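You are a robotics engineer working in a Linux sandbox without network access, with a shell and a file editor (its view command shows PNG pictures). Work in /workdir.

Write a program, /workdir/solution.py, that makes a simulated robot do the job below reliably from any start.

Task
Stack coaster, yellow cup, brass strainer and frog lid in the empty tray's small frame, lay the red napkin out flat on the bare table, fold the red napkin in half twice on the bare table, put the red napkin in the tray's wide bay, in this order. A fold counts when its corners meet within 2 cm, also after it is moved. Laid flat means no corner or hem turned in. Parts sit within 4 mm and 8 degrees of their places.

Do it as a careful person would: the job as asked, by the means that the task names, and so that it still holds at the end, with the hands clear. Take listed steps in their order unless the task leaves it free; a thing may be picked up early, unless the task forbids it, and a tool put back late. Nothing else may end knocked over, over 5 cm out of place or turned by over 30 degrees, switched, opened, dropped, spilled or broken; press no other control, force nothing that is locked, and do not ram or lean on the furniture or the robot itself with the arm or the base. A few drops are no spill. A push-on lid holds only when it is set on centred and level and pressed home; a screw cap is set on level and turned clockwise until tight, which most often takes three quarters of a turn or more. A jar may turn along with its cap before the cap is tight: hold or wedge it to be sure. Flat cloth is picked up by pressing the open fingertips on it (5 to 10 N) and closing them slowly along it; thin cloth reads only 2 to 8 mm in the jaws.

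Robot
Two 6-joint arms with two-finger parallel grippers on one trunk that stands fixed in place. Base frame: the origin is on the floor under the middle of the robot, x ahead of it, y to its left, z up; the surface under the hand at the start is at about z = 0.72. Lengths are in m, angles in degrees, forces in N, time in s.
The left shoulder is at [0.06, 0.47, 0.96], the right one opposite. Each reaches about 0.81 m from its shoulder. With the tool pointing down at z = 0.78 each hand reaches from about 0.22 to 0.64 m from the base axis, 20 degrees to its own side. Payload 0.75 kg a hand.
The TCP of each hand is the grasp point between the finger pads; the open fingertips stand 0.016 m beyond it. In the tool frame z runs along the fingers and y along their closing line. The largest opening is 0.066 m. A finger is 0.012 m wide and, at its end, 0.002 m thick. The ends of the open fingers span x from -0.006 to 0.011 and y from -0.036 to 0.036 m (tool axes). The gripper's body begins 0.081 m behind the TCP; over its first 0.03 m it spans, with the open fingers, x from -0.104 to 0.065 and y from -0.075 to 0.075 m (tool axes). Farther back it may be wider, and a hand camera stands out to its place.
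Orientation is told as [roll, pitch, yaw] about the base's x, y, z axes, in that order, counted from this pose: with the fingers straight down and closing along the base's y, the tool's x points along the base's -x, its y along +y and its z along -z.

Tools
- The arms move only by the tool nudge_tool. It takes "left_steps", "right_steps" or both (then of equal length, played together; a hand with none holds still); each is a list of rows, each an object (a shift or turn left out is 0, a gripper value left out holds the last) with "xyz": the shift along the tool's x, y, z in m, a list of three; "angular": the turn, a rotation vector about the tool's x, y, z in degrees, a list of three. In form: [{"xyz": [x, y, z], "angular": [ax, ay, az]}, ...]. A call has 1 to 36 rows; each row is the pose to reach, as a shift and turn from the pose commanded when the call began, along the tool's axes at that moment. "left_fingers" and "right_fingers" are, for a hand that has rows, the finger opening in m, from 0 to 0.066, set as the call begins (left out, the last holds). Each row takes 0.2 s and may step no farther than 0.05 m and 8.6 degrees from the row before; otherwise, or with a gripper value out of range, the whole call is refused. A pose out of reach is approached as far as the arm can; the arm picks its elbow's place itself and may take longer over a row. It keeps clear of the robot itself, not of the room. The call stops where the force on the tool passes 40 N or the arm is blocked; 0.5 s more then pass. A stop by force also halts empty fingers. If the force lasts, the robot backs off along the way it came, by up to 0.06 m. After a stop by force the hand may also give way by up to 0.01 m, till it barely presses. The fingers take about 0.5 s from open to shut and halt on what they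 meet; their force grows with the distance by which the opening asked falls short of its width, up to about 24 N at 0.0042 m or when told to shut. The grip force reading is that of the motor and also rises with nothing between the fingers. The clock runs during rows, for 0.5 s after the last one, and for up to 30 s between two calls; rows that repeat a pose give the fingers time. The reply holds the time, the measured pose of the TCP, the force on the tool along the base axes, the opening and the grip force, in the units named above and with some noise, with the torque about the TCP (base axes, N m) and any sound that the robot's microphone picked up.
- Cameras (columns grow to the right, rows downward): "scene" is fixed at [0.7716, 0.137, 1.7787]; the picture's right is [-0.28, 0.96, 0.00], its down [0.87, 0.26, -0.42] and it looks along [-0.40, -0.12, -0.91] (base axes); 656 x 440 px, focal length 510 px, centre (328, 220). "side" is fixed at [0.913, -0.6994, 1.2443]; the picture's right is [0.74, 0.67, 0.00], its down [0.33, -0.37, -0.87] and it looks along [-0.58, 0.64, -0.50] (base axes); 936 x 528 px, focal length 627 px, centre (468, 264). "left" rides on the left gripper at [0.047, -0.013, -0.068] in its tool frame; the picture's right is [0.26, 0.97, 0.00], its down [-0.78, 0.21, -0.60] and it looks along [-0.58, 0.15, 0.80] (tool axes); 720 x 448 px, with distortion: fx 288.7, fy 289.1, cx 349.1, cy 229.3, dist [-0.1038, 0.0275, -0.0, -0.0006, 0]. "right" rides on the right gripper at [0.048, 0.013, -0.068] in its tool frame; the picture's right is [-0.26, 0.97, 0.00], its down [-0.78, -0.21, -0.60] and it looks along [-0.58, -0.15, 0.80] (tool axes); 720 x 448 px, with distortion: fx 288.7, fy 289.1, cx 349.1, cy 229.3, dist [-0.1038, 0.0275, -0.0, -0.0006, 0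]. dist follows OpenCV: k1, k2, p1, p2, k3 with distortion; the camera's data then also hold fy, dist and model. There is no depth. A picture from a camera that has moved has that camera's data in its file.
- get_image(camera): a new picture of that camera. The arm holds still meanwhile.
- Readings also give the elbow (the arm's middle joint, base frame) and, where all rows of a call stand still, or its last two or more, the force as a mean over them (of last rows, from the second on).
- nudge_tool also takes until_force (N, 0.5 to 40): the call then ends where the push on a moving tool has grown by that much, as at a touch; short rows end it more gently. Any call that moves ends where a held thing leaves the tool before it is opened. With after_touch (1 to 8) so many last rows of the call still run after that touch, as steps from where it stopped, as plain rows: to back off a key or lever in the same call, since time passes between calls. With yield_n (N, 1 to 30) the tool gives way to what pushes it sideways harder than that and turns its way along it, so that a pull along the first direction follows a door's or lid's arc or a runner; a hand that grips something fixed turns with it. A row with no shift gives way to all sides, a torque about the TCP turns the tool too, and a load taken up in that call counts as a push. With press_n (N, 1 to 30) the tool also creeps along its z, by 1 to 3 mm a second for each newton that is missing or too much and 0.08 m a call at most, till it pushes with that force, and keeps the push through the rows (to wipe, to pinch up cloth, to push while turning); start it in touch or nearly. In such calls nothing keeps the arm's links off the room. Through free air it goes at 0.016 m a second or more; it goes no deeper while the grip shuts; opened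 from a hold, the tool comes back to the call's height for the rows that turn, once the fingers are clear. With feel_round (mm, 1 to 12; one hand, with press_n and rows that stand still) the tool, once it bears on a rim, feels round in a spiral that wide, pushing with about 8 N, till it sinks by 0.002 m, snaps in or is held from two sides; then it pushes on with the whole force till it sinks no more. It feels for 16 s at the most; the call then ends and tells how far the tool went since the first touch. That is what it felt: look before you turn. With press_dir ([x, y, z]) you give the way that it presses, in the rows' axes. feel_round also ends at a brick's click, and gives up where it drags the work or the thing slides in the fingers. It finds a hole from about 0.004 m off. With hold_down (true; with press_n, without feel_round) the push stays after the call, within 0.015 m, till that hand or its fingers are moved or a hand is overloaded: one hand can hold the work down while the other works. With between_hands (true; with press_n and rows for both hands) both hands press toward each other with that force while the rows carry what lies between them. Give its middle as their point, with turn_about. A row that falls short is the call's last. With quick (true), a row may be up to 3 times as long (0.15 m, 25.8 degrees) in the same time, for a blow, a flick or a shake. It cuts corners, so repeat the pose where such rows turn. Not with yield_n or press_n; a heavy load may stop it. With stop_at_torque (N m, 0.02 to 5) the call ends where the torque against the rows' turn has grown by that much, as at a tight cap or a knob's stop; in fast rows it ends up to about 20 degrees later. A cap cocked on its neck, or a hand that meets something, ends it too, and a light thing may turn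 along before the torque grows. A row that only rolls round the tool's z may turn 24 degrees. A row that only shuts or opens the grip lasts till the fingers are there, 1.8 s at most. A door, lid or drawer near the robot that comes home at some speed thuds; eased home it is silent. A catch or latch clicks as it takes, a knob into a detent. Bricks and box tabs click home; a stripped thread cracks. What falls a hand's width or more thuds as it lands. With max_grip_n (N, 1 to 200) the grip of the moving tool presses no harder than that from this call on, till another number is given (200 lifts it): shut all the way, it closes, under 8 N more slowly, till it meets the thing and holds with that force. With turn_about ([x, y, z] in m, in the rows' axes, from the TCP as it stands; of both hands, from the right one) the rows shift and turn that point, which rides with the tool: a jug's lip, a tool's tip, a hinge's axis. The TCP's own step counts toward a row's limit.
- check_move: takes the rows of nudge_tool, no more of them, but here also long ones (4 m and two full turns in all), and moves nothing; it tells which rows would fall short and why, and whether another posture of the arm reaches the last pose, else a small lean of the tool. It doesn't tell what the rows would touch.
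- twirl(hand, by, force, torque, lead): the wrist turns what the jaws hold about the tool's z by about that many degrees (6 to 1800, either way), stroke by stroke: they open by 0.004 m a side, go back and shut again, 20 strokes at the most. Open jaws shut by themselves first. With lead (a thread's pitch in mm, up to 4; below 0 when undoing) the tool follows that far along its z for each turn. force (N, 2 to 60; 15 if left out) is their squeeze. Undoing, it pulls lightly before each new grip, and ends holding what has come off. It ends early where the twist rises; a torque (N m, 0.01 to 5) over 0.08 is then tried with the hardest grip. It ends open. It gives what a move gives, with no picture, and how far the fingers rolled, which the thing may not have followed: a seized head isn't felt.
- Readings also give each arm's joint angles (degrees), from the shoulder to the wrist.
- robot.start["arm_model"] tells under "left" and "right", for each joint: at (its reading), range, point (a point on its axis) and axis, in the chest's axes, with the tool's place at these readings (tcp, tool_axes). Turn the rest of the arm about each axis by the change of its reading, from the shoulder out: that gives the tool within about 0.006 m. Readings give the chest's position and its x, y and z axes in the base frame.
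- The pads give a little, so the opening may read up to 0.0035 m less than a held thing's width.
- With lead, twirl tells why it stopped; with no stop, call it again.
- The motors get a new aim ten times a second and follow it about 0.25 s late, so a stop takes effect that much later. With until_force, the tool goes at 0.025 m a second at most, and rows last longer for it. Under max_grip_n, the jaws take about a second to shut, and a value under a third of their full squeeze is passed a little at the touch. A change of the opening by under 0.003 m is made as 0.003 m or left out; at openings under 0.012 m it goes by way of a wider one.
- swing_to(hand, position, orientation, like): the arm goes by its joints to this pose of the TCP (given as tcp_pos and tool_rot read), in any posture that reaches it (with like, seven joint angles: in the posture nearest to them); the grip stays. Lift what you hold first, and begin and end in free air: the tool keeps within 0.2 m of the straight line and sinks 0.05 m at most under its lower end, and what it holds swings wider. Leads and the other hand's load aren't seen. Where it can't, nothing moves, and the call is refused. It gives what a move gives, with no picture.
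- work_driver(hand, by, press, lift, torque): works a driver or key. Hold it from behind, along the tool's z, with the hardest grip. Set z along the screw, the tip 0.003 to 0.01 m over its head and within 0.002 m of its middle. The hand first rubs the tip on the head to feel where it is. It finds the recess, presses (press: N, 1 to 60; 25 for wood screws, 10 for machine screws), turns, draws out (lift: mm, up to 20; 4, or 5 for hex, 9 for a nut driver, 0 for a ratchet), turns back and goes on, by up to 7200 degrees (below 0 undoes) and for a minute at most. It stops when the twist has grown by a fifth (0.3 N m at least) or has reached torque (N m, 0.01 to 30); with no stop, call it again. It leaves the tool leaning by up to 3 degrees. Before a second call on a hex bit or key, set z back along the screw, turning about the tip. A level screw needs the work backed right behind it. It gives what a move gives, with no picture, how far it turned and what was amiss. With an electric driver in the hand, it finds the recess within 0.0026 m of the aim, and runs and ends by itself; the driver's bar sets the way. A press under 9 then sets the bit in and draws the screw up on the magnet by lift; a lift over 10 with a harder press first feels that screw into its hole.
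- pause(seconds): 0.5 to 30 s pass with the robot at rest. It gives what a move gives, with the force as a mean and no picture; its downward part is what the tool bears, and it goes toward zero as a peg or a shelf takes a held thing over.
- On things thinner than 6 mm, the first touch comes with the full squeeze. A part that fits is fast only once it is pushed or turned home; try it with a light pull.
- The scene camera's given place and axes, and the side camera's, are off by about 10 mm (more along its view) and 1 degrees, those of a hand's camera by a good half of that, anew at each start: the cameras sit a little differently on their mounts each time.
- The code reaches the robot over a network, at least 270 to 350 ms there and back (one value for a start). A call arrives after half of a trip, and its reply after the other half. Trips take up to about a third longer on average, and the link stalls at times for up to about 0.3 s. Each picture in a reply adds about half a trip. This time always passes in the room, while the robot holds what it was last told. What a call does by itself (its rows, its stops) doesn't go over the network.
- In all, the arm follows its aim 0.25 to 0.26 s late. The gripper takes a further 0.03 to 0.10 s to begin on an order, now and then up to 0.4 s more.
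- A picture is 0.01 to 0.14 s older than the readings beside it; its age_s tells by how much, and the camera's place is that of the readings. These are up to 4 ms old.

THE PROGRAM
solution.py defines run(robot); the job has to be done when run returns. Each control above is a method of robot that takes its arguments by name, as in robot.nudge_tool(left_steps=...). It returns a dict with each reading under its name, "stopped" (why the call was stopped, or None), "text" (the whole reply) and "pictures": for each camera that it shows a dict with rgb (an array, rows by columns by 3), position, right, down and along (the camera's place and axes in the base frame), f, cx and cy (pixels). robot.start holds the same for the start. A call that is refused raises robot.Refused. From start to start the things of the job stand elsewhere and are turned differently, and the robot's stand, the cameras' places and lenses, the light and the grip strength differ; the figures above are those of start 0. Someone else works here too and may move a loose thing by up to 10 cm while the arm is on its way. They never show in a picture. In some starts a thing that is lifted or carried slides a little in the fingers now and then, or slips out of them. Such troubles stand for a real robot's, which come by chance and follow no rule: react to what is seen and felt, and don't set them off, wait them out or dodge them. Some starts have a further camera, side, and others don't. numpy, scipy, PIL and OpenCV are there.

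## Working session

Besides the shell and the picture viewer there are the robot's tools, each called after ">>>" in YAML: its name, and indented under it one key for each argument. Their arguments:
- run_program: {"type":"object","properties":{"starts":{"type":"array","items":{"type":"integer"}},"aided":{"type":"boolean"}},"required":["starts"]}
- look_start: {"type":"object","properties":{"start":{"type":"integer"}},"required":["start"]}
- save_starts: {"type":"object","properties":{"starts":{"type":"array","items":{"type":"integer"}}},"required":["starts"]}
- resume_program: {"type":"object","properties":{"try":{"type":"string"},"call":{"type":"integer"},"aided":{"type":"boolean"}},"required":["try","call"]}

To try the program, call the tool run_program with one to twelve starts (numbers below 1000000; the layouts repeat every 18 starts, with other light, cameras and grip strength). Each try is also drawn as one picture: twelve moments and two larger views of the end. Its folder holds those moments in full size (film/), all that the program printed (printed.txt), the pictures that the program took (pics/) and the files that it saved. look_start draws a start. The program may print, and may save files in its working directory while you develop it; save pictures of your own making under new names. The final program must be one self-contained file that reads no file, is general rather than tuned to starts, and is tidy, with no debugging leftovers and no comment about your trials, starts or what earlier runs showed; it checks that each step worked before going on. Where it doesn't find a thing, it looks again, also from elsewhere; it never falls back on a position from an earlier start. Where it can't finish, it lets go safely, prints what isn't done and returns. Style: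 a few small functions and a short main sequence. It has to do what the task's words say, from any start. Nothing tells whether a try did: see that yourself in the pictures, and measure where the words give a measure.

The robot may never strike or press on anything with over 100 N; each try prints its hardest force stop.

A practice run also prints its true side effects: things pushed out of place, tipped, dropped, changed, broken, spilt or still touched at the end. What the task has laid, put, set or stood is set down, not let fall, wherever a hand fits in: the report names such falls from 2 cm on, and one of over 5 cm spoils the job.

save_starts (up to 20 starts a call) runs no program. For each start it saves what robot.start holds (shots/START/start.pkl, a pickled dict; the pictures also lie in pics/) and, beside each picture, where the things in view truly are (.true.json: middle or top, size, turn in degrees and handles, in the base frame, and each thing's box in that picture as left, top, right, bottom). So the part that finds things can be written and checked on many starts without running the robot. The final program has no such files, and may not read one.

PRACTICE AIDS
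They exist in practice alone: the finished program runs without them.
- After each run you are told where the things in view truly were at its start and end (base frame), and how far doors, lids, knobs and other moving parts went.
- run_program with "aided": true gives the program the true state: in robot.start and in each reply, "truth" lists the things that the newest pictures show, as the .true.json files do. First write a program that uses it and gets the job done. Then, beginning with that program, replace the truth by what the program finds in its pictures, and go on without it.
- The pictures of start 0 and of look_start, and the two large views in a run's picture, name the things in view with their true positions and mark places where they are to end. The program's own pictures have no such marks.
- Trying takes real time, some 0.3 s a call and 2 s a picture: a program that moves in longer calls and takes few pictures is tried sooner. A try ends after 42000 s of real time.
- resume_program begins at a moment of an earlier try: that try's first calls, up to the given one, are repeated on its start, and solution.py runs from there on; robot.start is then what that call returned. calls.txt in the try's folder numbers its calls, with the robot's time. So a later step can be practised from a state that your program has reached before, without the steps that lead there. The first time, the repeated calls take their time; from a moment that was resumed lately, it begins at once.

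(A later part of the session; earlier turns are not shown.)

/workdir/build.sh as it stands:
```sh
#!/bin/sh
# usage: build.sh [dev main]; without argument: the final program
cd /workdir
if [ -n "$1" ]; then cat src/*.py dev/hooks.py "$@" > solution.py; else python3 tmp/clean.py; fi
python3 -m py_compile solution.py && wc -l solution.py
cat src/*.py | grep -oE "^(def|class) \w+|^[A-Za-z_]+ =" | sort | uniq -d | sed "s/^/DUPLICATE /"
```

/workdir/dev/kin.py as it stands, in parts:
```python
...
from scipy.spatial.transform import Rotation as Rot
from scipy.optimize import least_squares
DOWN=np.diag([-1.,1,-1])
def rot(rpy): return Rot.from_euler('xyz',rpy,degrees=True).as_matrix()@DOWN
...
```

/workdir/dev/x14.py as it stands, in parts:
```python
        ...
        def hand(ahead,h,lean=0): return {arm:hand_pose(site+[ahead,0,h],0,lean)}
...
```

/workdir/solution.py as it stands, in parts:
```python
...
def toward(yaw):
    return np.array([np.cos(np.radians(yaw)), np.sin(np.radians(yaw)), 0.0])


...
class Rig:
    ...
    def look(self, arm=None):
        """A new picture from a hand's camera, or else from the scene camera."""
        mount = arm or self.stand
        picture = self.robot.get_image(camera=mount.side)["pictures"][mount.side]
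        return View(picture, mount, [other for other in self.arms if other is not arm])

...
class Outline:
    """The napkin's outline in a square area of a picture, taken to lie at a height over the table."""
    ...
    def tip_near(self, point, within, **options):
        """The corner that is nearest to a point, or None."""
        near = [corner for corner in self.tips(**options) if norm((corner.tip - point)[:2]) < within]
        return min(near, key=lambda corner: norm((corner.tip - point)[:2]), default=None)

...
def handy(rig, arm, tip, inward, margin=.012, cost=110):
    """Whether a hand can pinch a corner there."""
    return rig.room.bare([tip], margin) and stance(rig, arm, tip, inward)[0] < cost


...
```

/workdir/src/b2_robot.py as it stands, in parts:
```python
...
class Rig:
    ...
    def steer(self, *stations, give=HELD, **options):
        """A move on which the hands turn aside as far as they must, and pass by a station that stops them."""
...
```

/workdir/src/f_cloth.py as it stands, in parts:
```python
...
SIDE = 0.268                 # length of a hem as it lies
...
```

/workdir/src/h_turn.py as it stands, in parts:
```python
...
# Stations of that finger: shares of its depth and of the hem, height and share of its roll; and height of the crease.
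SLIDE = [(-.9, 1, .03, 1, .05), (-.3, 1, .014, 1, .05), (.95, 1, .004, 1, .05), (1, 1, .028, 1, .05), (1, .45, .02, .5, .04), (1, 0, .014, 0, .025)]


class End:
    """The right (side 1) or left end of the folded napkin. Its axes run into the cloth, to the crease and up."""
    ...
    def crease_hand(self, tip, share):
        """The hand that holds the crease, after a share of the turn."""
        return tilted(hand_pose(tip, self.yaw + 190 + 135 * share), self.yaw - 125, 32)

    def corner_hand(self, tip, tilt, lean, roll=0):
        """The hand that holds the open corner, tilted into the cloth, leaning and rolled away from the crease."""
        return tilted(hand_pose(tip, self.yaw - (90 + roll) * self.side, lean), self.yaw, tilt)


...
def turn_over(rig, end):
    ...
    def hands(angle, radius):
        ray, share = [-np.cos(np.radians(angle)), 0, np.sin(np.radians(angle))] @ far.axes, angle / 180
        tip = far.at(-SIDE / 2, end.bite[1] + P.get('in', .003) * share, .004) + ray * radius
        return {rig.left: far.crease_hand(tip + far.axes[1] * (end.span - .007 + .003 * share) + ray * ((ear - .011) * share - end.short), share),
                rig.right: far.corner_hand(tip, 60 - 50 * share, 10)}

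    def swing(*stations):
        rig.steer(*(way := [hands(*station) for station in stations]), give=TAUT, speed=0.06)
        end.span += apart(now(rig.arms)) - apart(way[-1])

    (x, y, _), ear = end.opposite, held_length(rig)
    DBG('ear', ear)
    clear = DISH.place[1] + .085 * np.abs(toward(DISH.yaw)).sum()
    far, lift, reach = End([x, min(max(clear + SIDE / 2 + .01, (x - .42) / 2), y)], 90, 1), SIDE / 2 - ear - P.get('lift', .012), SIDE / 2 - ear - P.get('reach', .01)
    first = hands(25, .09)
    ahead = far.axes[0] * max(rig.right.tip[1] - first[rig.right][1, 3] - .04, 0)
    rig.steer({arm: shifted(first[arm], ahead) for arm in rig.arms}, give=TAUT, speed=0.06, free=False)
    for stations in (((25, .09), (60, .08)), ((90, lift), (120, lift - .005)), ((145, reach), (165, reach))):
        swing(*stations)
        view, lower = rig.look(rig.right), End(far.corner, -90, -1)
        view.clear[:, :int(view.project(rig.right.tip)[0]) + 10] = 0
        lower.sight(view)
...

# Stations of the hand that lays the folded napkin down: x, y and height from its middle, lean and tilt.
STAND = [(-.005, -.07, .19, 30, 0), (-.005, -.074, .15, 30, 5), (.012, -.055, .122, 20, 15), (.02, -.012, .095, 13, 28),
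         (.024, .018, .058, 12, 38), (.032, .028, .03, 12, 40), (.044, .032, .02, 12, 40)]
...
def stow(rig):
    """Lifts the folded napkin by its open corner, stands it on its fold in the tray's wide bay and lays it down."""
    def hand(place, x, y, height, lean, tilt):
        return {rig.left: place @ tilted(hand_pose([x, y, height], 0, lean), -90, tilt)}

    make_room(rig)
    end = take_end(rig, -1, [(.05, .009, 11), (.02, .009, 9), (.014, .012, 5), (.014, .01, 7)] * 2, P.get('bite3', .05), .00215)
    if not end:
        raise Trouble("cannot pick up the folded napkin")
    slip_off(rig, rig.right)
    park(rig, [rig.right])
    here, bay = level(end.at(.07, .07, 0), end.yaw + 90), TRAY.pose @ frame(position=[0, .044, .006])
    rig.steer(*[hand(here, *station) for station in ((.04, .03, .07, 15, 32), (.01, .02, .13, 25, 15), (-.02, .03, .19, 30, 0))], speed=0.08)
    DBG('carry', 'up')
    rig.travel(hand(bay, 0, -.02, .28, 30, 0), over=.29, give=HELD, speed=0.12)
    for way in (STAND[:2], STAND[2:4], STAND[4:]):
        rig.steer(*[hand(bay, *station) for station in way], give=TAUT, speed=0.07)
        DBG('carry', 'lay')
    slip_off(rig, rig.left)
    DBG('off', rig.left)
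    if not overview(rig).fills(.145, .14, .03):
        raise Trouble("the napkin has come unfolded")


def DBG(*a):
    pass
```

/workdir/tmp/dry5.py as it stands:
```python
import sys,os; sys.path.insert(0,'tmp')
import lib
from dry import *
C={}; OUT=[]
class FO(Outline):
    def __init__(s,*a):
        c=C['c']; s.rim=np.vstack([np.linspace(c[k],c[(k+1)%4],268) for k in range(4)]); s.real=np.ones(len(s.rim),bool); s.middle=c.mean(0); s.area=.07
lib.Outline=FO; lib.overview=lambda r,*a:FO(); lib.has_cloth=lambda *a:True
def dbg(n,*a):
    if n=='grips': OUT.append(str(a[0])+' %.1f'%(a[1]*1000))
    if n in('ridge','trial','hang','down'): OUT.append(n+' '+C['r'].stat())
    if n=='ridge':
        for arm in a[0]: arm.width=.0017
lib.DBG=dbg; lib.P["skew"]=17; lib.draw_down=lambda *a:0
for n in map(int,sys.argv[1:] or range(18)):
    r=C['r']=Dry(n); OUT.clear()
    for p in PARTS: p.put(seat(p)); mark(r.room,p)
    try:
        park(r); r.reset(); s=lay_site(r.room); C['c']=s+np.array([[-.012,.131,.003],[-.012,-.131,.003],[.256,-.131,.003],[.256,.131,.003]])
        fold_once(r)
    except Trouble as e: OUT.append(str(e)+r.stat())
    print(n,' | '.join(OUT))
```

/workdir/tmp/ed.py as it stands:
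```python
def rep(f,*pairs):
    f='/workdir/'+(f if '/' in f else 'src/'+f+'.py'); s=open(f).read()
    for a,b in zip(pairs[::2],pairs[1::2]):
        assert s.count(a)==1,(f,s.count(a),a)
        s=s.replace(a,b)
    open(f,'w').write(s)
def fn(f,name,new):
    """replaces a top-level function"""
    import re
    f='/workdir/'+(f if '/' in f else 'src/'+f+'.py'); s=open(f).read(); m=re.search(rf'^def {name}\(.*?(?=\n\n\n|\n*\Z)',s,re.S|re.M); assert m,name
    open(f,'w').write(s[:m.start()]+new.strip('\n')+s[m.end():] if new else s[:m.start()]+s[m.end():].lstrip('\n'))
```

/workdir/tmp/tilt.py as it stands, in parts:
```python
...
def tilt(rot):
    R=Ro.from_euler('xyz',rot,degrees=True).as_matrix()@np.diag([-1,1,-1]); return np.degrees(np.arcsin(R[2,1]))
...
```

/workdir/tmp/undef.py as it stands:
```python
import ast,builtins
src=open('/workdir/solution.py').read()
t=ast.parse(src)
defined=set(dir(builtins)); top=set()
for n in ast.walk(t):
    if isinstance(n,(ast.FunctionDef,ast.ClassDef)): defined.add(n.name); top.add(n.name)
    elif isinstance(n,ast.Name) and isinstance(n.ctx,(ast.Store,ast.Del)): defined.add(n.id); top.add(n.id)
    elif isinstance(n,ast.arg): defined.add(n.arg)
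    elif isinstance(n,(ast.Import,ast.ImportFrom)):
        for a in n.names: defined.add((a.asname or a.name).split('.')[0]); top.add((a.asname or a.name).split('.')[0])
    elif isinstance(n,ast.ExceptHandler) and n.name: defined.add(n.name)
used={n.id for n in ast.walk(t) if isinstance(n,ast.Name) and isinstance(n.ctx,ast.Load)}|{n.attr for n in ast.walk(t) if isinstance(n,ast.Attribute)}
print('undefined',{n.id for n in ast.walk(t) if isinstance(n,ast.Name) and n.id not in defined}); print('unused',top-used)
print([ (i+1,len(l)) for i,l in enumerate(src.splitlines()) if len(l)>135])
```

```bash
cd /workdir/tmp; cat > e4.py <<'E'
from ed import *
rep('a_base','from scipy.optimize import least_squares\n','')
rep('h_turn','(1, 1, .028, 1, .05), (1, .45','(1, 1, .028, 1, .05),\n         (1, .45',
"        return {rig.left: far.crease_hand(tip + far.axes[1] * (end.span - .007 + .003 * share) + ray * ((ear - .011) * share - end.short), share),\n                rig.right: far.corner_hand(tip, 60 - 50 * share, 10)}",
"        crease = tip + far.axes[1] * (end.span - .007 + .003 * share) + ray * ((ear - .011) * share - end.short)\n        return {rig.left: far.crease_hand(crease, share), rig.right: far.corner_hand(tip, 60 - 50 * share, 10)}",
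"    rig.steer(*[hand(here, *station) for station in ((.04, .03, .07, 15, 32), (.01, .02, .13, 25, 15), (-.02, .03, .19, 30, 0))], speed=0.08)",
"    rig.steer(*[hand(here, *station) for station in HOIST], speed=0.08)",
"# Stations of the hand that lays the folded napkin down: x, y and height from its middle, lean and tilt.\n",
"# Stations of the hand that lifts the folded napkin and lays it down: x, y and height from its middle, lean and tilt.\nHOIST = [(.04, .03, .07, 15, 32), (.01, .02, .13, 25, 15), (-.02, .03, .19, 30, 0)]\n",
"    far, lift, reach = End([x, min(max(clear + SIDE / 2 + .01, (x - .42) / 2), y)], 90, 1), SIDE",
"    far = End([x, min(max(clear + SIDE / 2 + .01, (x - .42) / 2), y)], 90, 1)\n    lift, reach = SIDE")
E
python3 e4.py; cd ..; cat src/g_lay.py | grep -v DBG
```

```text
# ---------------------------------------------------------------- laying the napkin out

def lane(room, x, half):
    """The lowest and highest y along which a thing of this half width can be drawn over bare table toward x."""
    free = [y for y in np.arange(DISH.place[1], TRAY.place[1], .005)
            if room.bare([at_height([x + ahead, y], 0) for ahead in np.arange(0, SIDE, .02)], 0.005)]
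    if len(free) * .005 < SIDE:
        raise Trouble("there is no room on the table for the napkin")
    half = min(half, (free[-1] - free[0]) / 2)
    return free[0] + half, free[-1] - half


def lay_site(room):
    """Where the middle of the flat napkin's near hem is to lie."""
    x = max(room.edge + .035, .29)
    return at_height([x, np.clip(0, *lane(room, x, SIDE / 2 + .05))], 0)


def take_wad(rig, arm, wad, yaw):
    """Pinches a wad of the heaped napkin lightly, at about this heading."""
    goal = cheapest(rig, arm, [(abs(turn_) + lean, hand_pose(wad, yaw + turn_, lean))
                               for turn_ in range(-70, 71, 10) for lean in range(0, 41, 5)], .06)
    rig.travel({arm: shifted(goal, UP * .07)}, grip=.06, max_grip_n=12)
    if rig.room.top_near(wad, 0) > TABLE and not still_there(DISH, rig.look(arm)):
        return False
    rig.lower({arm: goal}, hover=.035, within=.002)
    rig.press(arm, 6, 3)
    rig.press(arm, 6, 1, grip=0)
    return arm.width > .001


def draw_out(rig, heap, site):
    """Draws the heap low out of the dish and round a bend, hand after hand, so that two corners trail flat."""
    yaw, y = DISH.yaw + 90, min(TRAY.place[1] - .225, DISH.place[1] + .39)
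    wad = at_height(heap + toward(yaw - 10) * .043, .075)
    out = wad + toward(max(yaw, 70)) * .13
    bend = at_height([max(site[0] + .075, out[0] + out[1] + .04 - y), y], .065)
    way = [(wad, yaw), *zip(np.linspace(out, bend - [0, .04, 0], 6), np.linspace(yaw, 88, 6)),
           (bend + [.025, -.01, 0], 70), (bend + [.095, 0, -.015], 50)]
    for arm, about in ((rig.right, 0), (rig.left, -180)):
        part = list(takewhile(lambda station: norm((station[0] - arm.shoulder)[:2]) < .7, way))
        if len(part) < 2 or not take_wad(rig, arm, at_height(part[0][0], .008), part[0][1] + about):
            return
        twist, way = heading(arm.pose[:3, 1]) - 90 - part[0][1], way[len(part) - 1:]
        part.append((at_height(part[-1][0], .015), part[-1][1]))
        rig.steer(*[{arm: hand_pose(tip, yaw + twist, 10)} for tip, yaw in part], speed=0.1, free=False)
        let_go(rig, [arm])
        park(rig)


def lies_open(room, outline):
    """Whether the napkin lies stretched out on the bare table, square to the robot."""
    corners = outline.corners()
    return (outline.fills(.28, .27, .02) and outline.area > .062 and room.bare(.92 * corners + .08 * outline.middle, 0)
            and abs(heading(corners[2:].sum(0) - corners[:2].sum(0))) < 12)


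def dog_ear(outline):
    """Where a turned-up corner of the open napkin belongs, and the way there from its fold; or None."""
    for corner, ways in zip(outline.corners(), outline.ways()):
        place, way = outline.squared(corner, ways, .05), unit(ways.sum(0))
        if place is not None and not outline.tip_near(corner, .012, span=16, widest=113):
            return place, way * ((place - corner) @ way)
    return None


def handy(rig, arm, tip, inward, margin=.012, cost=110):
    """Whether a hand can pinch a corner there."""
    return rig.room.bare([tip], margin) and stance(rig, arm, tip, inward)[0] < cost


def fetch(rig, arm, tip, inward):
    """Draws a corner over the bare table into the reach of the hand that is to pinch it."""
    point, shifts = tip + toward(inward) * .035, [toward(way) * by for way in range(0, 360, 20) for by in np.arange(.04, .21, .02)]
    for shift in sorted(shifts, key=lambda shift: norm(tip + shift - arm.shoulder) + 2 * norm(shift)):
        if handy(rig, arm, tip + shift, inward, .02, 100):
            bare = [place for place in np.linspace(point, point + toward(inward) * .1, 6) if rig.room.bare([place], .025)]
            return bare and tow(rig, bare[0], shift)


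def best_pair(rig, outline, tried, slant):
    """A corner for each hand: best both ends of a straight hem, and not at places that have been tried.

    The hem that trailed out of the dish is the one without twists. slant tells how it was last left.
    """
    def cost(pair):
        chord = pair[1].tip - pair[0].tip
        first, last = (np.argmin(norm(outline.rim - corner.tip)) for corner in pair)
        rim = np.roll(outline.rim, -first, 0)[:(last - first) % len(outline.rim) + 1]
        bulge, askew = np.abs(np.cross(rim - rim[0], unit(chord))).max(), wrap(heading(chord) + 90)
        return (bulge + max(.17 - norm(chord), 0) / 2 + np.interp(askew, [-180, -105, 0, 105, 180], [.3, 0, 0, .005, .3])
                + sum(max(angle - 98, 0) / 600 - .02 * handy(rig, arm, tip, inward) for arm, (tip, inward, angle) in zip(rig.arms, pair))
                + abs(askew - slant) / 700
                + sum(.03 for tips in tried if norm(tips - [corner.tip for corner in pair]).max() < .045))

    pairs = [pair for pair in permutations(outline.tips(widest=140), 2) if norm(pair[0].tip - pair[1].tip) > .1]
    if not pairs:
        raise Trouble("cannot see two corners of the napkin")
    return min(pairs, key=cost)


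def straighten(rig, corner):
    """Pulls the hem straight between the right hand and its other corner, and returns that as it then lies."""
    anchor, arm = corner.tip + [1.3 * max(rig.room.edge + .025 - corner.tip[0], 0), 0, 0], rig.right
    chord = arm.tip - anchor
    if norm(chord) > .23:
        return corner
    way, yaw = heading(chord) + np.clip(wrap(-40 - heading(chord)), -25, 25), heading(arm.pose[:3, 1]) - 90
    rig.steer(lifted(now([arm]), .04), *[
        {arm: hand_pose(at_height(anchor + toward(way) * away, height), yaw + share * wrap(way + 135 - yaw), 10)}
        for away, height, share in ((.205, .1, .6), (.235, .08, 1), (.24, .04, 1))], speed=0.1, free=False)
    corner = Outline(rig.look(), anchor, .18).tip_near(anchor + toward(way - 90) * .04, .1, widest=125)
    return corner


def spread(rig, site, half):
    """Lifts the napkin by the two held corners, twice half apart, and lays it down from its far hem to the site."""
    def hem(ahead, height, lean=10):
        return {arm: hand_pose(site + [ahead, half * side, height + arm.floor], -45 * side, lean)
                for arm, side in zip(rig.arms, (1, -1))}

    far = min(.345, .675 - site[0])
    rig.steer(lifted(now(rig.arms), .04), speed=0.08)
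    rig.steer(hem(.08, .15), hem(.2, .31, 35), hem(far, .30, 55), give=(0.003, 15, 20, 15), free=False)
    rig.steer(hem(far - .005, .245, 55), hem(.205, .21, 35), hem(.125, .16, 20), hem(.055, .08), hem(.012, .025),
              give=(0.002, 15, 20, 15), speed=0.1, free=False)
    rig.steer(hem(.002, .006), speed=0.06, free=False)


def lay_by(rig, pair, site):
    """Lays the napkin out by two corners. False if it did not come to that."""
    for arm, (tip, inward, _), least in zip(rig.arms, pair, (rig.room.edge + .02, 0)):
        if not handy(rig, arm, np.maximum(tip, [least, -1, 0]), inward):
            fetch(rig, arm, tip, inward)
            return False
    other = pinch_corner(rig, rig.right, pair[1]) and straighten(rig, pair[0])
    if not (other and has_cloth(rig.right) and pinch_corner(rig, rig.left, other)):
        return False
    sharp = max(other.angle, pair[1].angle) < 110
    spread(rig, site, HOLD if sharp else np.clip(norm(rig.left.tip - rig.right.tip) / 2, .085, HOLD))
    rig.steer({rig.left: shifted(tilted(rig.left.pose, 135, P.get('back', 25)), -UP * .003)}, speed=0.06, free=False)
    return True


def lay_out(rig):
    """Lays the napkin out flat on the bare table."""
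    tried, slant, strokes = [], 0, count()
    for attempt in range(P.get('lay', 9)):
        outline, site = overview(rig), lay_site(rig.room)
        is_open, ear = lies_open(rig.room, outline), dog_ear(outline)
        stroking = is_open and ear and next(strokes) % 3 < 2
        if is_open and not stroking and (not ear or norm(ear[1]) < .02):
            return
        with suppress(Trouble):
            if stroking:
                stroke_out(rig, *ear)
            elif norm((outline.middle - DISH.place)[:2]) < .12:
                slant = 60
                draw_out(rig, overview(rig, .02).middle, site)
            else:
                pair = best_pair(rig, outline, tried, slant)
                tried.append(np.array([corner.tip for corner in pair]))
                slant *= not lay_by(rig, pair, site)
        let_go(rig, rig.arms)
    raise Trouble("the napkin does not lie flat")
```

```bash
cd /workdir/tmp; cat > e5.py <<'E'
from ed import *
rep('g_lay',"- .02 * handy(rig, arm, tip, inward) for arm, (tip, inward, angle) in zip(rig.arms, pair))","- .02 * handy(rig, arm, tip, inward)\n                      for arm, (tip, inward, angle) in zip(rig.arms, pair))",
"    corner = Outline(rig.look(), anchor, .18).tip_near(anchor + toward(way - 90) * .04, .1, widest=125)\n    return corner\n","    return Outline(rig.look(), anchor, .18).tip_near(anchor + toward(way - 90) * .04, .1, widest=125)\n")
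E
python3 e5.py; cd ..; (timeout 100 python3 tmp/dry5.py 0 2>&1 | cut -c1-330); ./build.sh; python3 tmp/undef.py; cp solution.py bak/final_252.py; rm -rf bak/src_252; cp -r src bak/src_252; grep -n "^def turn_over" -A46 solution.py
```

```text
0 [15 15] 0.0 | ridge 20/43/82 | ridge 12/33/56 | trial 19/35/81
1945 solution.py
undefined set()
unused {'__init__', '_'}
[(1434, 137)]
1820:def turn_over(rig, end):
1821-    """Draws the strip along by its held end, turns that over like a page and lays it on the other end.
1822-
1823-    How high the end is lifted sets the length of the upper half.
1824-    """
1825-    def hands(angle, radius):
1826-        ray, share = [-np.cos(np.radians(angle)), 0, np.sin(np.radians(angle))] @ far.axes, angle / 180
1827-        tip = far.at(-SIDE / 2, end.bite[1] + .003 * share, .004) + ray * radius
1828-        crease = tip + far.axes[1] * (end.span - .007 + .003 * share) + ray * ((ear - .011) * share - end.short)
1829-        return {rig.left: far.crease_hand(crease, share), rig.right: far.corner_hand(tip, 60 - 50 * share, 10)}
1830-
1831-    def swing(*stations):
1832-        rig.steer(*(way := [hands(*station) for station in stations]), give=TAUT, speed=0.06)
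1833-        end.span += apart(now(rig.arms)) - apart(way[-1])
1834-
1835-    (x, y, _), ear = end.opposite, held_length(rig)
1836-    clear = DISH.place[1] + .085 * np.abs(toward(DISH.yaw)).sum()
1837-    far = End([x, min(max(clear + SIDE / 2 + .01, (x - .42) / 2), y)], 90, 1)
1838-    lift, reach = SIDE / 2 - ear - .012, SIDE / 2 - ear - .01
1839-    first = hands(25, .09)
1840-    ahead = far.axes[0] * max(rig.right.tip[1] - first[rig.right][1, 3] - .04, 0)
1841-    rig.steer({arm: shifted(first[arm], ahead) for arm in rig.arms}, give=TAUT, speed=0.06, free=False)
1842-    for stations in (((25, .09), (60, .08)), ((90, lift), (120, lift - .005)), ((145, reach), (165, reach))):
1843-        swing(*stations)
1844-        view, lower = rig.look(rig.right), End(far.corner, -90, -1)
1845-        view.clear[:, :int(view.project(rig.right.tip)[0]) + 10] = 0
1846-        lower.sight(view)
1847-        far.corner = lower.corner
1848-    for _ in range(8):
1849-        taut = apart(now(rig.arms))
1850-        end.span -= .005
1851-        swing((165, reach))
1852-        if apart(now(rig.arms)) < taut - .0022:
1853-            break
1854-    rig.steer(hands(174, reach), give=TAUT, speed=0.04, free=False)
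1855-    smooth_off(rig, min(far.corner[1] + .033, TRAY.place[1] - .163))
1856-
1857-
1858-def smooth_off(rig, y):
1859-    """Lets go of the hem that stands up between the fingers, and wipes it down to the left as far as y."""
1860-    rig.stay(rig.arms, grip=.026)
1861-    rig.steer({arm: shifted(arm.pose, [0, y - arm.tip[1], 0]) for arm in rig.arms}, give=TAUT, speed=0.04)
1862-    rig.steer(lifted(now(rig.arms), .07), give=FREE)
1863-
1864-
1865-def fold_again(rig):
1866-    """Folds the strip in half. True if it then lies as a square."""
Traceback (most recent call last):
  File "/workdir/tmp/e5.py", line 2, in <module>
    rep('g_lay',"- .02 * handy(rig, arm, tip, inward) for arm, (tip, inward, angle) in zip(rig.arms, pair))","- .02 * handy(rig, arm, tip, inward)\n                      for arm, (tip, inward, angle) in zip(rig.arms, pair))",
    ~~~^^^^^^^^^^^^^^^^^^^^^^^^^^^^^^^^^^^^^^^^^^^^^^^^^^^^^^^^^^^^^^^^^^^^^^^^^^^^^^^^^^^^^^^^^^^^^^^^^^^^^^^^^^^^^^^^^^^^^^^^^^^^^^^^^^^^^^^^^^^^^^^^^^^^^^^^^^^^^^^^^^^^^^^^^^^^^^^^^^^^^^^^^^^^^^^^^^^^^^^^^^^^^^^^^^^^^^^^^^
    "    corner = Outline(rig.look(), anchor, .18).tip_near(anchor + toward(way - 90) * .04, .1, widest=125)\n    return corner\n","    return Outline(rig.look(), anchor, .18).tip_near(anchor + toward(way - 90) * .04, .1, widest=125)\n")
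    ^^^^^^^^^^^^^^^^^^^^^^^^^^^^^^^^^^^^^^^^^^^^^^^^^^^^^^^^^^^^^^^^^^^^^^^^^^^^^^^^^^^^^^^^^^^^^^^^^^^^^^^^^^^^^^^^^^^^^^^^^^^^^^^^^^^^^^^^^^^^^^^^^^^^^^^^^^^^^^^^^^^^^^^^^^^^^^^^^^^^^^^^^^^^^^^^^^^^^^^^^^^^^^^^^^^^^^^^^^^^^^^^^^^^^^^^^
  File "/workdir/tmp/ed.py", line 4, in rep
    assert s.count(a)==1,(f,s.count(a),a)
           ^^^^^^^^^^^^^
AssertionError: ('/workdir/src/g_lay.py', 0, '    corner = Outline(rig.look(), anchor, .18).tip_near(anchor + toward(way - 90) * .04, .1, widest=125)\n    return corner\n')
```

```bash
cd /workdir/tmp; grep -n -A3 "corner = Outline(rig.look(), anchor" ../src/g_lay.py; python3 - <<'E'
import re
from ed import *
rep('g_lay',"- .02 * handy(rig, arm, tip, inward) for arm, (tip, inward, angle) in zip(rig.arms, pair))","- .02 * handy(rig, arm, tip, inward)\n                      for arm, (tip, inward, angle) in zip(rig.arms, pair))")
f='/workdir/src/g_lay.py'; s=open(f).read()
s,n=re.subn(r"    corner = (Outline\(rig.look\(\), anchor.*)\n    DBG.*\n    return corner\n",r"    return \1\n",s); print(n); open(f,'w').write(s)
E
cd ..; ./build.sh; python3 tmp/undef.py; cp solution.py bak/final_252.py; rm -rf bak/src_252; cp -r src bak/src_252; sed -n 1430,1438p solution.py
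```

```text
114:    corner = Outline(rig.look(), anchor, .18).tip_near(anchor + toward(way - 90) * .04, .1, widest=125)
115-    DBG('pulled', corner, way)
116-    return corner
117-
1
1945 solution.py
undefined set()
unused {'_', '__init__'}
[]
        first, last = (np.argmin(norm(outline.rim - corner.tip)) for corner in pair)
        rim = np.roll(outline.rim, -first, 0)[:(last - first) % len(outline.rim) + 1]
        bulge, askew = np.abs(np.cross(rim - rim[0], unit(chord))).max(), wrap(heading(chord) + 90)
        return (bulge + max(.17 - norm(chord), 0) / 2 + np.interp(askew, [-180, -105, 0, 105, 180], [.3, 0, 0, .005, .3])
                + sum(max(angle - 98, 0) / 600 - .02 * handy(rig, arm, tip, inward)
                      for arm, (tip, inward, angle) in zip(rig.arms, pair))
                + abs(askew - slant) / 700
                + sum(.03 for tips in tried if norm(tips - [corner.tip for corner in pair]).max() < .045))
```

>>> run_program:
  starts: [422,423,424,425,426,427,428,429,430,431,432,439]

```text
start 422: the program ran to its end; ended at 756 s after 383 calls; force stops 0; side effects: none; picture: runs/252_start422/film.png
truly, at the start (base frame, m): wooden coaster middle [0.657, 0.248, 0.728], turned 128.0 degrees; yellow guest cup middle [0.572, 0.064, 0.745], turned -69.0 degrees; brass strainer middle [0.431, 0.086, 0.736], turned 15.0 degrees; frog lid middle [0.372, -0.037, 0.737], turned 28.0 degrees; red napkin middle [0.461, -0.353, 0.738], its own corners [[0.388, -0.277, 0.749], [0.378, -0.414, 0.748], [0.536, -0.43, 0.725], [0.537, -0.28, 0.73]], 31% lying open; bare table top [0.493, 0.04, 0.72], turned -90.0 degrees; tray's wide bay top [0.385, 0.364, 0.726], turned -90.0 degrees; guest tray middle [0.385, 0.32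, 0.728], turned -90.0 degrees; bamboo dish middle [0.464, -0.354, 0.731], turned -92.0 degrees
truly, at the end (base frame, m): wooden coaster middle [0.385, 0.225, 0.734], turned -90.0 degrees; yellow guest cup middle [0.385, 0.225, 0.765], turned -27.0 degrees; brass strainer middle [0.385, 0.224, 0.784], turned 21.0 degrees; frog lid middle [0.384, 0.224, 0.811], turned 96.0 degrees; red napkin middle [0.398, 0.368, 0.73], its own corners [[0.465, 0.438, 0.729], [0.465, 0.434, 0.728], [0.466, 0.425, 0.732], [0.466, 0.436, 0.73]], 27% lying open; bare table top [0.493, 0.04, 0.72], turned -90.0 degrees; tray's wide bay top [0.385, 0.364, 0.726], turned -90.0 degrees; guest tray middle [0.385, 0.32, 0.728], turned -90.0 degrees; bamboo dish middle [0.464, -0.354, 0.731], turned -92.0 degrees
truly, parts that move: tea scale tare button slides from 0 (shut) to 2 (open) mm: -0 at the start, -0 to -0 on the way, -0 at the end

start 423: the program ran to its end; ended at 830 s after 430 calls; force stops 0; side effects: none; picture: runs/252_start423/film.png
truly, at the start (base frame, m): wooden coaster middle [0.688, 0.188, 0.728], turned -2.0 degrees; yellow guest cup middle [0.61, -0.067, 0.745], turned -25.0 degrees; brass strainer middle [0.486, -0.085, 0.736], turned -78.0 degrees; frog lid middle [0.357, -0.051, 0.737], turned 148.0 degrees; red napkin middle [0.455, -0.385, 0.738], its own corners [[0.391, -0.301, 0.749], [0.366, -0.436, 0.748], [0.521, -0.471, 0.725], [0.539, -0.322, 0.73]], 32% lying open; bare table top [0.493, -0.06, 0.72], turned -90.0 degrees; tray's wide bay top [0.385, 0.264, 0.726], turned -90.0 degrees; bamboo dish middle [0.458, -0.387, 0.731], turned -98.0 degrees; guest tray middle [0.385, 0.22, 0.728], turned -90.0 degrees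; spare wooden slat middle [0.691, 0.285, 0.886], turned -90.0 degrees
truly, at the end (base frame, m): wooden coaster middle [0.384, 0.126, 0.734], turned 90.0 degrees; yellow guest cup middle [0.385, 0.126, 0.765], turned -23.0 degrees; brass strainer middle [0.385, 0.126, 0.784], turned -31.0 degrees; frog lid middle [0.385, 0.126, 0.811], turned 122.0 degrees; red napkin middle [0.399, 0.263, 0.734], its own corners [[0.474, 0.314, 0.737], [0.474, 0.303, 0.73], [0.472, 0.308, 0.739], [0.474, 0.318, 0.738]], 25% lying open; bare table top [0.493, -0.06, 0.72], turned -90.0 degrees; tray's wide bay top [0.385, 0.264, 0.726], turned -90.0 degrees; guest tray middle [0.385, 0.22, 0.728], turned -90.0 degrees; bamboo dish middle [0.458, -0.387, 0.731], turned -98.0 degrees
truly, parts that move: tea scale tare button slides from 0 (shut) to 2 (open) mm: -0 at the start, -0 to -0 on the way, -0 at the end

start 424: the program ran to its end; ended at 796 s after 392 calls; force stops 0; side effects: none; picture: runs/252_start424/film.png
truly, at the start (base frame, m): wooden coaster middle [0.609, 0.159, 0.728], turned -112.0 degrees; yellow guest cup middle [0.548, 0.054, 0.745], turned -56.0 degrees; brass strainer middle [0.45, -0.07, 0.736], turned -137.0 degrees; frog lid middle [0.358, -0.062, 0.737], turned 112.0 degrees; red napkin middle [0.438, -0.402, 0.738], its own corners [[0.39, -0.308, 0.749], [0.342, -0.437, 0.748], [0.489, -0.497, 0.725], [0.532, -0.353, 0.73]], 31% lying open; bare table top [0.493, -0.06, 0.72], turned -90.0 degrees; tray's wide bay top [0.385, 0.264, 0.726], turned -90.0 degrees; bamboo dish middle [0.441, -0.404, 0.731], turned -108.0 degrees; guest tray middle [0.385, 0.22, 0.728], turned -90.0 degrees; spare wooden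 slat middle [0.691, 0.285, 0.886], turned -90.0 degrees
truly, at the end (base frame, m): wooden coaster middle [0.385, 0.127, 0.734], turned -90.0 degrees; yellow guest cup middle [0.385, 0.127, 0.765], turned -89.0 degrees; brass strainer middle [0.385, 0.126, 0.784], turned -169.0 degrees; frog lid middle [0.385, 0.126, 0.811], turned 126.0 degrees; red napkin middle [0.406, 0.296, 0.738], its own corners [[0.45, 0.36, 0.742], [0.444, 0.353, 0.734], [0.474, 0.356, 0.744], [0.468, 0.341, 0.727]], 24% lying open; bare table top [0.493, -0.06, 0.72], turned -90.0 degrees; tray's wide bay top [0.385, 0.264, 0.726], turned -90.0 degrees; guest tray middle [0.385, 0.22, 0.728], turned -90.0 degrees; bamboo dish middle [0.441, -0.404, 0.731], turned -108.0 degrees
truly, parts that move: tea scale tare button slides from 0 (shut) to 2 (open) mm: -0 at the start, -0 to -0 on the way, -0 at the end

start 425: the program ran to its end; ended at 797 s after 426 calls; force stops 0; side effects: none; picture: runs/252_start425/film.png
truly, at the start (base frame, m): wooden coaster middle [0.56, 0.356, 0.728], turned -164.0 degrees; yellow guest cup middle [0.623, 0.191, 0.745], turned 65.0 degrees; brass strainer middle [0.452, 0.204, 0.736], turned 111.0 degrees; frog lid middle [0.376, 0.208, 0.737], turned -87.0 degrees; red napkin middle [0.473, -0.171, 0.738], its own corners [[0.427, -0.076, 0.749], [0.376, -0.204, 0.748], [0.52, -0.268, 0.725], [0.568, -0.125, 0.73]], 31% lying open; bare table top [0.493, 0.14, 0.72], turned -90.0 degrees; tray's wide bay top [0.385, 0.464, 0.726], turned -90.0 degrees; guest tray middle [0.385, 0.42, 0.728], turned -90.0 degrees; spare wooden slat middle [0.691, 0.485, 0.886], turned -90.0 degrees; bamboo dish middle [0.475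, -0.173, 0.731], turned -110.0 degrees; white tea cup middle [0.702, 0.558, 0.872], turned 145.0 degrees
truly, at the end (base frame, m): wooden coaster middle [0.386, 0.325, 0.734], turned -90.0 degrees; yellow guest cup middle [0.385, 0.324, 0.765], turned 27.0 degrees; brass strainer middle [0.385, 0.324, 0.784], turned 140.0 degrees; frog lid middle [0.384, 0.324, 0.811], turned -32.0 degrees; red napkin middle [0.395, 0.46, 0.731], its own corners [[0.458, 0.531, 0.727], [0.459, 0.525, 0.727], [0.461, 0.523, 0.728], [0.458, 0.53, 0.728]], 26% lying open; bare table top [0.493, 0.14, 0.72], turned -90.0 degrees; tray's wide bay top [0.385, 0.464, 0.726], turned -90.0 degrees; guest tray middle [0.385, 0.42, 0.728], turned -90.0 degrees; bamboo dish middle [0.475, -0.173, 0.731], turned -110.0 degrees
truly, parts that move: tea scale tare button slides from 0 (shut) to 2 (open) mm: -0 at the start, -0 to -0 on the way, -0 at the end

start 426: the program ran to its end; ended at 737 s after 342 calls; force stops 1, the hardest at 40 N; side effects: none; picture: runs/252_start426/film.png
truly, at the start (base frame, m): wooden coaster middle [0.642, 0.348, 0.728], turned 148.0 degrees; yellow guest cup middle [0.649, 0.216, 0.745], turned 34.0 degrees; brass strainer middle [0.412, 0.226, 0.736], turned 47.0 degrees; frog lid middle [0.557, 0.168, 0.737], turned 86.0 degrees; red napkin middle [0.606, -0.19, 0.738], its own corners [[0.508, -0.15, 0.749], [0.556, -0.28, 0.748], [0.706, -0.231, 0.725], [0.646, -0.093, 0.73]], 32% lying open; bare table top [0.593, 0.14, 0.72], turned -90.0 degrees; tray's wide bay top [0.485, 0.464, 0.726], turned -90.0 degrees; guest tray middle [0.485, 0.42, 0.728], turned -90.0 degrees; bamboo dish middle [0.609, -0.19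, 0.731], turned -68.0 degrees
truly, at the end (base frame, m): wooden coaster middle [0.484, 0.325, 0.734], turned -90.0 degrees; yellow guest cup middle [0.484, 0.325, 0.765], turned -1.0 degrees; brass strainer middle [0.483, 0.325, 0.784], turned 61.0 degrees; frog lid middle [0.484, 0.325, 0.811], turned 119.0 degrees; red napkin middle [0.49, 0.466, 0.733], its own corners [[0.554, 0.546, 0.727], [0.537, 0.496, 0.731], [0.548, 0.534, 0.731], [0.542, 0.538, 0.732]], 25% lying open; bare table top [0.593, 0.14, 0.72], turned -90.0 degrees; tray's wide bay top [0.485, 0.464, 0.726], turned -90.0 degrees
truly, parts that move: tea scale tare button slides from 0 (shut) to 2 (open) mm: -0 at the start, -0 to -0 on the way, -0 at the end

start 427: the program ran to its end; ended at 704 s after 337 calls; force stops 1, the hardest at 40 N; side effects: none; picture: runs/252_start427/film.png
truly, at the start (base frame, m): wooden coaster middle [0.427, 0.164, 0.728], turned 154.0 degrees; yellow guest cup middle [0.625, 0.213, 0.745], turned 80.0 degrees; brass strainer middle [0.518, 0.205, 0.736], turned 169.0 degrees; frog lid middle [0.614, 0.353, 0.737], turned -107.0 degrees; red napkin middle [0.493, -0.187, 0.738], its own corners [[0.414, -0.117, 0.749], [0.416, -0.255, 0.748], [0.574, -0.259, 0.725], [0.563, -0.109, 0.73]], 31% lying open; bare table top [0.493, 0.14, 0.72], turned -90.0 degrees; tray's wide bay top [0.385, 0.464, 0.726], turned -90.0 degrees; guest tray middle [0.385, 0.42, 0.728], turned -90.0 degrees; spare wooden slat middle [0.692, 0.485, 0.886], turned -90.0 degrees; white tea cup middle [0.702, 0.558, 0.872], turned 145.0 degrees; bamboo dish middle [0.496, -0.188, 0.731], turned -87.0 degrees; purple-banded tea cup middle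 [0.665, 0.635, 0.876], turned 171.0 degrees
truly, at the end (base frame, m): wooden coaster middle [0.384, 0.326, 0.734], turned -90.0 degrees; yellow guest cup middle [0.385, 0.326, 0.765], turned 42.0 degrees; brass strainer middle [0.386, 0.326, 0.784], turned 173.0 degrees; frog lid middle [0.385, 0.326, 0.811], turned -60.0 degrees; red napkin middle [0.397, 0.466, 0.731], its own corners [[0.46, 0.537, 0.733], [0.462, 0.529, 0.727], [0.458, 0.532, 0.735], [0.46, 0.538, 0.734]], 27% lying open; bare table top [0.493, 0.14, 0.72], turned -90.0 degrees; tray's wide bay top [0.385, 0.464, 0.726], turned -90.0 degrees; guest tray middle [0.385, 0.42, 0.728], turned -90.0 degrees; bamboo dish middle [0.496, -0.188, 0.731], turned -87.0 degrees
truly, parts that move: tea scale tare button slides from 0 (shut) to 2 (open) mm: -0 at the start, -0 to -0 on the way, -0 at the end

start 428: the program ran to its end; ended at 664 s after 329 calls; force stops 0; side effects: none; picture: runs/252_start428/film.png
truly, at the start (base frame, m): wooden coaster middle [0.545, 0.385, 0.728], turned -138.0 degrees; yellow guest cup middle [0.568, 0.152, 0.745], turned 175.0 degrees; brass strainer middle [0.452, 0.167, 0.736], turned -127.0 degrees; frog lid middle [0.362, 0.115, 0.737], turned -78.0 degrees; red napkin middle [0.384, -0.202, 0.738], its own corners [[0.315, -0.122, 0.749], [0.299, -0.259, 0.748], [0.456, -0.283, 0.725], [0.464, -0.133, 0.73]], 31% lying open; bare table top [0.493, 0.14, 0.72], turned -90.0 degrees; tray's wide bay top [0.385, 0.464, 0.726], turned -90.0 degrees; bamboo dish middle [0.387, -0.203, 0.731], turned -94.0 degrees; guest tray middle [0.385, 0.42, 0.728], turned -90.0 degrees
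truly, at the end (base frame, m): wooden coaster middle [0.384, 0.324, 0.734], turned -90.0 degrees; yellow guest cup middle [0.385, 0.324, 0.765], turned 143.0 degrees; brass strainer middle [0.384, 0.325, 0.784], turned -85.0 degrees; frog lid middle [0.383, 0.325, 0.811], turned -12.0 degrees; red napkin middle [0.393, 0.479, 0.732], its own corners [[0.474, 0.527, 0.738], [0.474, 0.524, 0.727], [0.472, 0.507, 0.739], [0.474, 0.518, 0.734]], 25% lying open; bare table top [0.493, 0.14, 0.72], turned -90.0 degrees; tray's wide bay top [0.385, 0.464, 0.726], turned -90.0 degrees; bamboo dish middle [0.387, -0.203, 0.731], turned -94.0 degrees; guest tray middle [0.385, 0.42, 0.728], turned -90.0 degrees
truly, parts that move: tea scale tare button slides from 0 (shut) to 2 (open) mm: -0 at the start, -0 to -0 on the way, -0 at the end

start 429: the program ran to its end; ended at 767 s after 376 calls; force stops 0; side effects: none; picture: runs/252_start429/film.png
truly, at the start (base frame, m): wooden coaster middle [0.642, 0.343, 0.728], turned 5.0 degrees; yellow guest cup middle [0.613, 0.081, 0.745], turned -7.0 degrees; brass strainer middle [0.471, 0.174, 0.736], turned 147.0 degrees; frog lid middle [0.515, 0.046, 0.737], turned 133.0 degrees; red napkin middle [0.484, -0.222, 0.738], its own corners [[0.421, -0.137, 0.749], [0.394, -0.272, 0.748], [0.549, -0.308, 0.725], [0.568, -0.159, 0.73]], 31% lying open; bare table top [0.543, 0.09, 0.72], turned -90.0 degrees; tray's wide bay top [0.435, 0.414, 0.726], turned -90.0 degrees; guest tray middle [0.435, 0.37, 0.728], turned -90.0 degrees; bamboo dish middle [0.486, -0.223, 0.731], turned -99.0 degrees
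truly, at the end (base frame, m): wooden coaster middle [0.434, 0.276, 0.734], turned 90.0 degrees; yellow guest cup middle [0.434, 0.276, 0.765], turned -39.0 degrees; brass strainer middle [0.435, 0.278, 0.784], turned 154.0 degrees; frog lid middle [0.434, 0.278, 0.811], turned 167.0 degrees; red napkin middle [0.446, 0.406, 0.738], its own corners [[0.516, 0.447, 0.727], [0.499, 0.434, 0.727], [0.509, 0.473, 0.753], [0.512, 0.456, 0.727]], 26% lying open; bare table top [0.543, 0.09, 0.72], turned -90.0 degrees; tray's wide bay top [0.435, 0.414, 0.726], turned -90.0 degrees; guest tray middle [0.435, 0.37, 0.728], turned -90.0 degrees; bamboo dish middle [0.486, -0.223, 0.731], turned -99.0 degrees
truly, parts that move: tea scale tare button slides from 0 (shut) to 2 (open) mm: -0 at the start, -0 to -0 on the way, -0 at the end

start 430: the program ran to its end; ended at 709 s after 350 calls; force stops 0; side effects: none; picture: runs/252_start430/film.png
truly, at the start (base frame, m): wooden coaster middle [0.504, 0.226, 0.728], turned 80.0 degrees; yellow guest cup middle [0.518, -0.031, 0.745], turned -127.0 degrees; brass strainer middle [0.461, 0.059, 0.736], turned -8.0 degrees; frog lid middle [0.292, 0.017, 0.737], turned 68.0 degrees; red napkin middle [0.444, -0.344, 0.738], its own corners [[0.369, -0.27, 0.749], [0.364, -0.408, 0.748], [0.522, -0.419, 0.725], [0.518, -0.268, 0.73]], 31% lying open; bare table top [0.443, -0.01, 0.72], turned -90.0 degrees; tray's wide bay top [0.335, 0.314, 0.726], turned -90.0 degrees; bamboo dish middle [0.447, -0.345, 0.731], turned -90.0 degrees; guest tray middle [0.335, 0.27, 0.728], turned -90.0 degrees; box lid middle [0.57, -0.58, 0.806], turned -85.0 degrees; tea serving jug middle [0.763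, -0.319, 0.764], turned -130.0 degrees; gift box middle [0.57, -0.58, 0.768], turned -85.0 degrees; spare wooden slat middle [0.641, 0.335, 0.886], turned -90.0 degrees; black tasting cup middle [0.774, -0.18, 0.756], turned 125.0 degrees; moss-glazed tasting cup middle [0.749, -0.081, 0.754], turned 150.0 degrees
truly, at the end (base frame, m): wooden coaster middle [0.336, 0.172, 0.734], turned 90.0 degrees; yellow guest cup middle [0.337, 0.172, 0.765], turned -162.0 degrees; brass strainer middle [0.338, 0.172, 0.784], turned -8.0 degrees; frog lid middle [0.338, 0.172, 0.811], turned 53.0 degrees; red napkin middle [0.339, 0.315, 0.735], its own corners [[0.412, 0.374, 0.73], [0.387, 0.399, 0.735], [0.419, 0.328, 0.727], [0.423, 0.352, 0.729]], 27% lying open; bare table top [0.443, -0.01, 0.72], turned -90.0 degrees; tray's wide bay top [0.335, 0.309, 0.726], turned -90.0 degrees; guest tray middle [0.335, 0.265, 0.728], turned -90.0 degrees; bamboo dish middle [0.447, -0.345, 0.731], turned -90.0 degrees
truly, parts that move: tea scale tare button slides from 0 (shut) to 2 (open) mm: -0 at the start, -0 to -0 on the way, -0 at the end

start 431: the program ran to its end; ended at 614 s after 309 calls; force stops 1, the hardest at 47 N; side effects: none; picture: runs/252_start431/film.png
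truly, at the start (base frame, m): wooden coaster middle [0.534, 0.303, 0.728], turned 107.0 degrees; yellow guest cup middle [0.534, 0.176, 0.745], turned 163.0 degrees; brass strainer middle [0.458, 0.067, 0.736], turned 55.0 degrees; frog lid middle [0.287, 0.162, 0.737], turned -83.0 degrees; red napkin middle [0.323, -0.311, 0.738], its own corners [[0.264, -0.223, 0.749], [0.231, -0.357, 0.748], [0.383, -0.4, 0.725], [0.41, -0.252, 0.73]], 31% lying open; bare table top [0.443, 0.09, 0.72], turned -90.0 degrees; tray's wide bay top [0.335, 0.414, 0.726], turned -90.0 degrees; bamboo dish middle [0.325, -0.312, 0.731], turned -102.0 degrees; guest tray middle [0.335, 0.37, 0.728], turned -90.0 degrees; spare wooden slat middle [0.642, 0.435, 0.886], turned -90.0 degrees; box lid middle [0.57, -0.48, 0.806], turned -85.0 degrees; gift box middle [0.57, -0.48, 0.768], turned -85.0 degrees; tea serving jug middle [0.763, -0.219, 0.764], turned -130.0 degrees; white tea cup middle [0.652, 0.508, 0.872], turned 145.0 degrees; black tasting cup middle [0.774, -0.08, 0.756], turned 125.0 degrees; white-rimmed tasting cup middle [0.745, 0.203, 0.754], turned -160.0 degrees
truly, at the end (base frame, m): wooden coaster middle [0.336, 0.274, 0.734], turned 90.0 degrees; yellow guest cup middle [0.335, 0.274, 0.765], turned 158.0 degrees; brass strainer middle [0.335, 0.273, 0.784], turned 68.0 degrees; frog lid middle [0.335, 0.272, 0.811], turned 47.0 degrees; red napkin middle [0.342, 0.415, 0.73], its own corners [[0.418, 0.481, 0.729], [0.419, 0.478, 0.727], [0.41, 0.463, 0.736], [0.41, 0.474, 0.729]], 27% lying open; bare table top [0.443, 0.09, 0.72], turned -90.0 degrees; tray's wide bay top [0.335, 0.411, 0.726], turned -90.0 degrees; bamboo dish middle [0.326,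 -0.312, 0.731], turned -102.0 degrees; guest tray middle [0.335, 0.367, 0.728], turned -90.0 degrees
truly, parts that move: tea scale tare button slides from 0 (shut) to 2 (open) mm: -0 at the start, -0 to -0 on the way, -0 at the end

start 432: the program ran to its end; ended at 1117 s after 558 calls; force stops 0; side effects: none; picture: runs/252_start432/film.png
truly, at the start (base frame, m): wooden coaster middle [0.597, 0.286, 0.728], turned 164.0 degrees; yellow guest cup middle [0.587, 0.156, 0.745], turned 103.0 degrees; brass strainer middle [0.428, 0.124, 0.736], turned 94.0 degrees; frog lid middle [0.366, 0.035, 0.737], turned -45.0 degrees; red napkin middle [0.399, -0.296, 0.738], its own corners [[0.318, -0.228, 0.749], [0.323, -0.365, 0.748], [0.481, -0.365, 0.725], [0.466, -0.215, 0.73]], 31% lying open; bare table top [0.493, 0.04, 0.72], turned -90.0 degrees; tray's wide bay top [0.385, 0.364, 0.726], turned -90.0 degrees; bamboo dish middle [0.401, -0.297, 0.731], turned -86.0 degrees; purple-banded tea cup middle [0.665, 0.535, 0.876], turned 171.0 degrees; wood-grain tea cup middle [0.711, 0.613, 0.87], turned 170.0 degrees; loop-handled frog bowl middle [0.711, 0.683, 0.835], turned -167.0 degrees
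truly, at the end (base frame, m): wooden coaster middle [0.384, 0.223, 0.734], turned -90.0 degrees; yellow guest cup middle [0.384, 0.222, 0.765], turned 72.0 degrees; brass strainer middle [0.383, 0.221, 0.784], turned 138.0 degrees; frog lid middle [0.384, 0.222, 0.811], turned 41.0 degrees; red napkin middle [0.396, -0.112, 0.733], its own corners [[0.422, -0.006, 0.722], [0.417, -0.017, 0.721], [0.433, -0.101, 0.736], [0.443, -0.067, 0.731]], 19% lying open; bare table top [0.493, 0.04, 0.72], turned -90.0 degrees; tray's wide bay top [0.385, 0.362, 0.726], turned -90.0 degrees; guest tray middle [0.385, 0.318, 0.728], turned -90.0 degrees; bamboo dish middle [0.402, -0.297, 0.731], turned -86.0 degrees
truly, parts that move: tea scale tare button slides from 0 (shut) to 2 (open) mm: -0 at the start, -0 to -0 on the way, -0 at the end
Not done: put the napkin in the tray. Reason: cannot pick up the folded napkin.

start 439: the program ran to its end; ended at 714 s after 352 calls; force stops 0; side effects: none; picture: runs/252_start439/film.png
truly, at the start (base frame, m): wooden coaster middle [0.594, 0.277, 0.728], turned -64.0 degrees; yellow guest cup middle [0.617, 0.148, 0.745], turned 167.0 degrees; brass strainer middle [0.501, 0.061, 0.736], turned 85.0 degrees; frog lid middle [0.324, 0.02, 0.737], turned 76.0 degrees; red napkin middle [0.499, -0.266, 0.738], its own corners [[0.482, -0.162, 0.749], [0.396, -0.269, 0.748], [0.516, -0.373, 0.725], [0.603, -0.25, 0.73]], 31% lying open; bare table top [0.493, 0.04, 0.72], turned -90.0 degrees; tray's wide bay top [0.385, 0.364, 0.726], turned -90.0 degrees; guest tray middle [0.385, 0.32, 0.728], turned -90.0 degrees; bamboo dish middle [0.5, -0.269, 0.731], turned -127.0 degrees; spare wooden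 slat middle [0.692, 0.385, 0.886], turned -90.0 degrees; white tea cup middle [0.702, 0.458, 0.872], turned 145.0 degrees
truly, at the end (base frame, m): wooden coaster middle [0.384, 0.224, 0.734], turned -90.0 degrees; yellow guest cup middle [0.384, 0.224, 0.765], turned 119.0 degrees; brass strainer middle [0.384, 0.224, 0.784], turned 98.0 degrees; frog lid middle [0.383, 0.225, 0.811], turned 129.0 degrees; red napkin middle [0.395, 0.375, 0.735], its own corners [[0.467, 0.425, 0.727], [0.463, 0.424, 0.727], [0.471, 0.418, 0.741], [0.473, 0.419, 0.728]], 24% lying open; bare table top [0.493, 0.04, 0.72], turned -90.0 degrees; tray's wide bay top [0.385, 0.364, 0.726], turned -90.0 degrees; guest tray middle [0.385, 0.32, 0.728], turned -90.0 degrees; bamboo dish middle [0.5, -0.269, 0.731], turned -127.0 degrees
truly, parts that move: tea scale tare button slides from 0 (shut) to 2 (open) mm: -0 at the start, -0 to -0 on the way, -0 at the end
```

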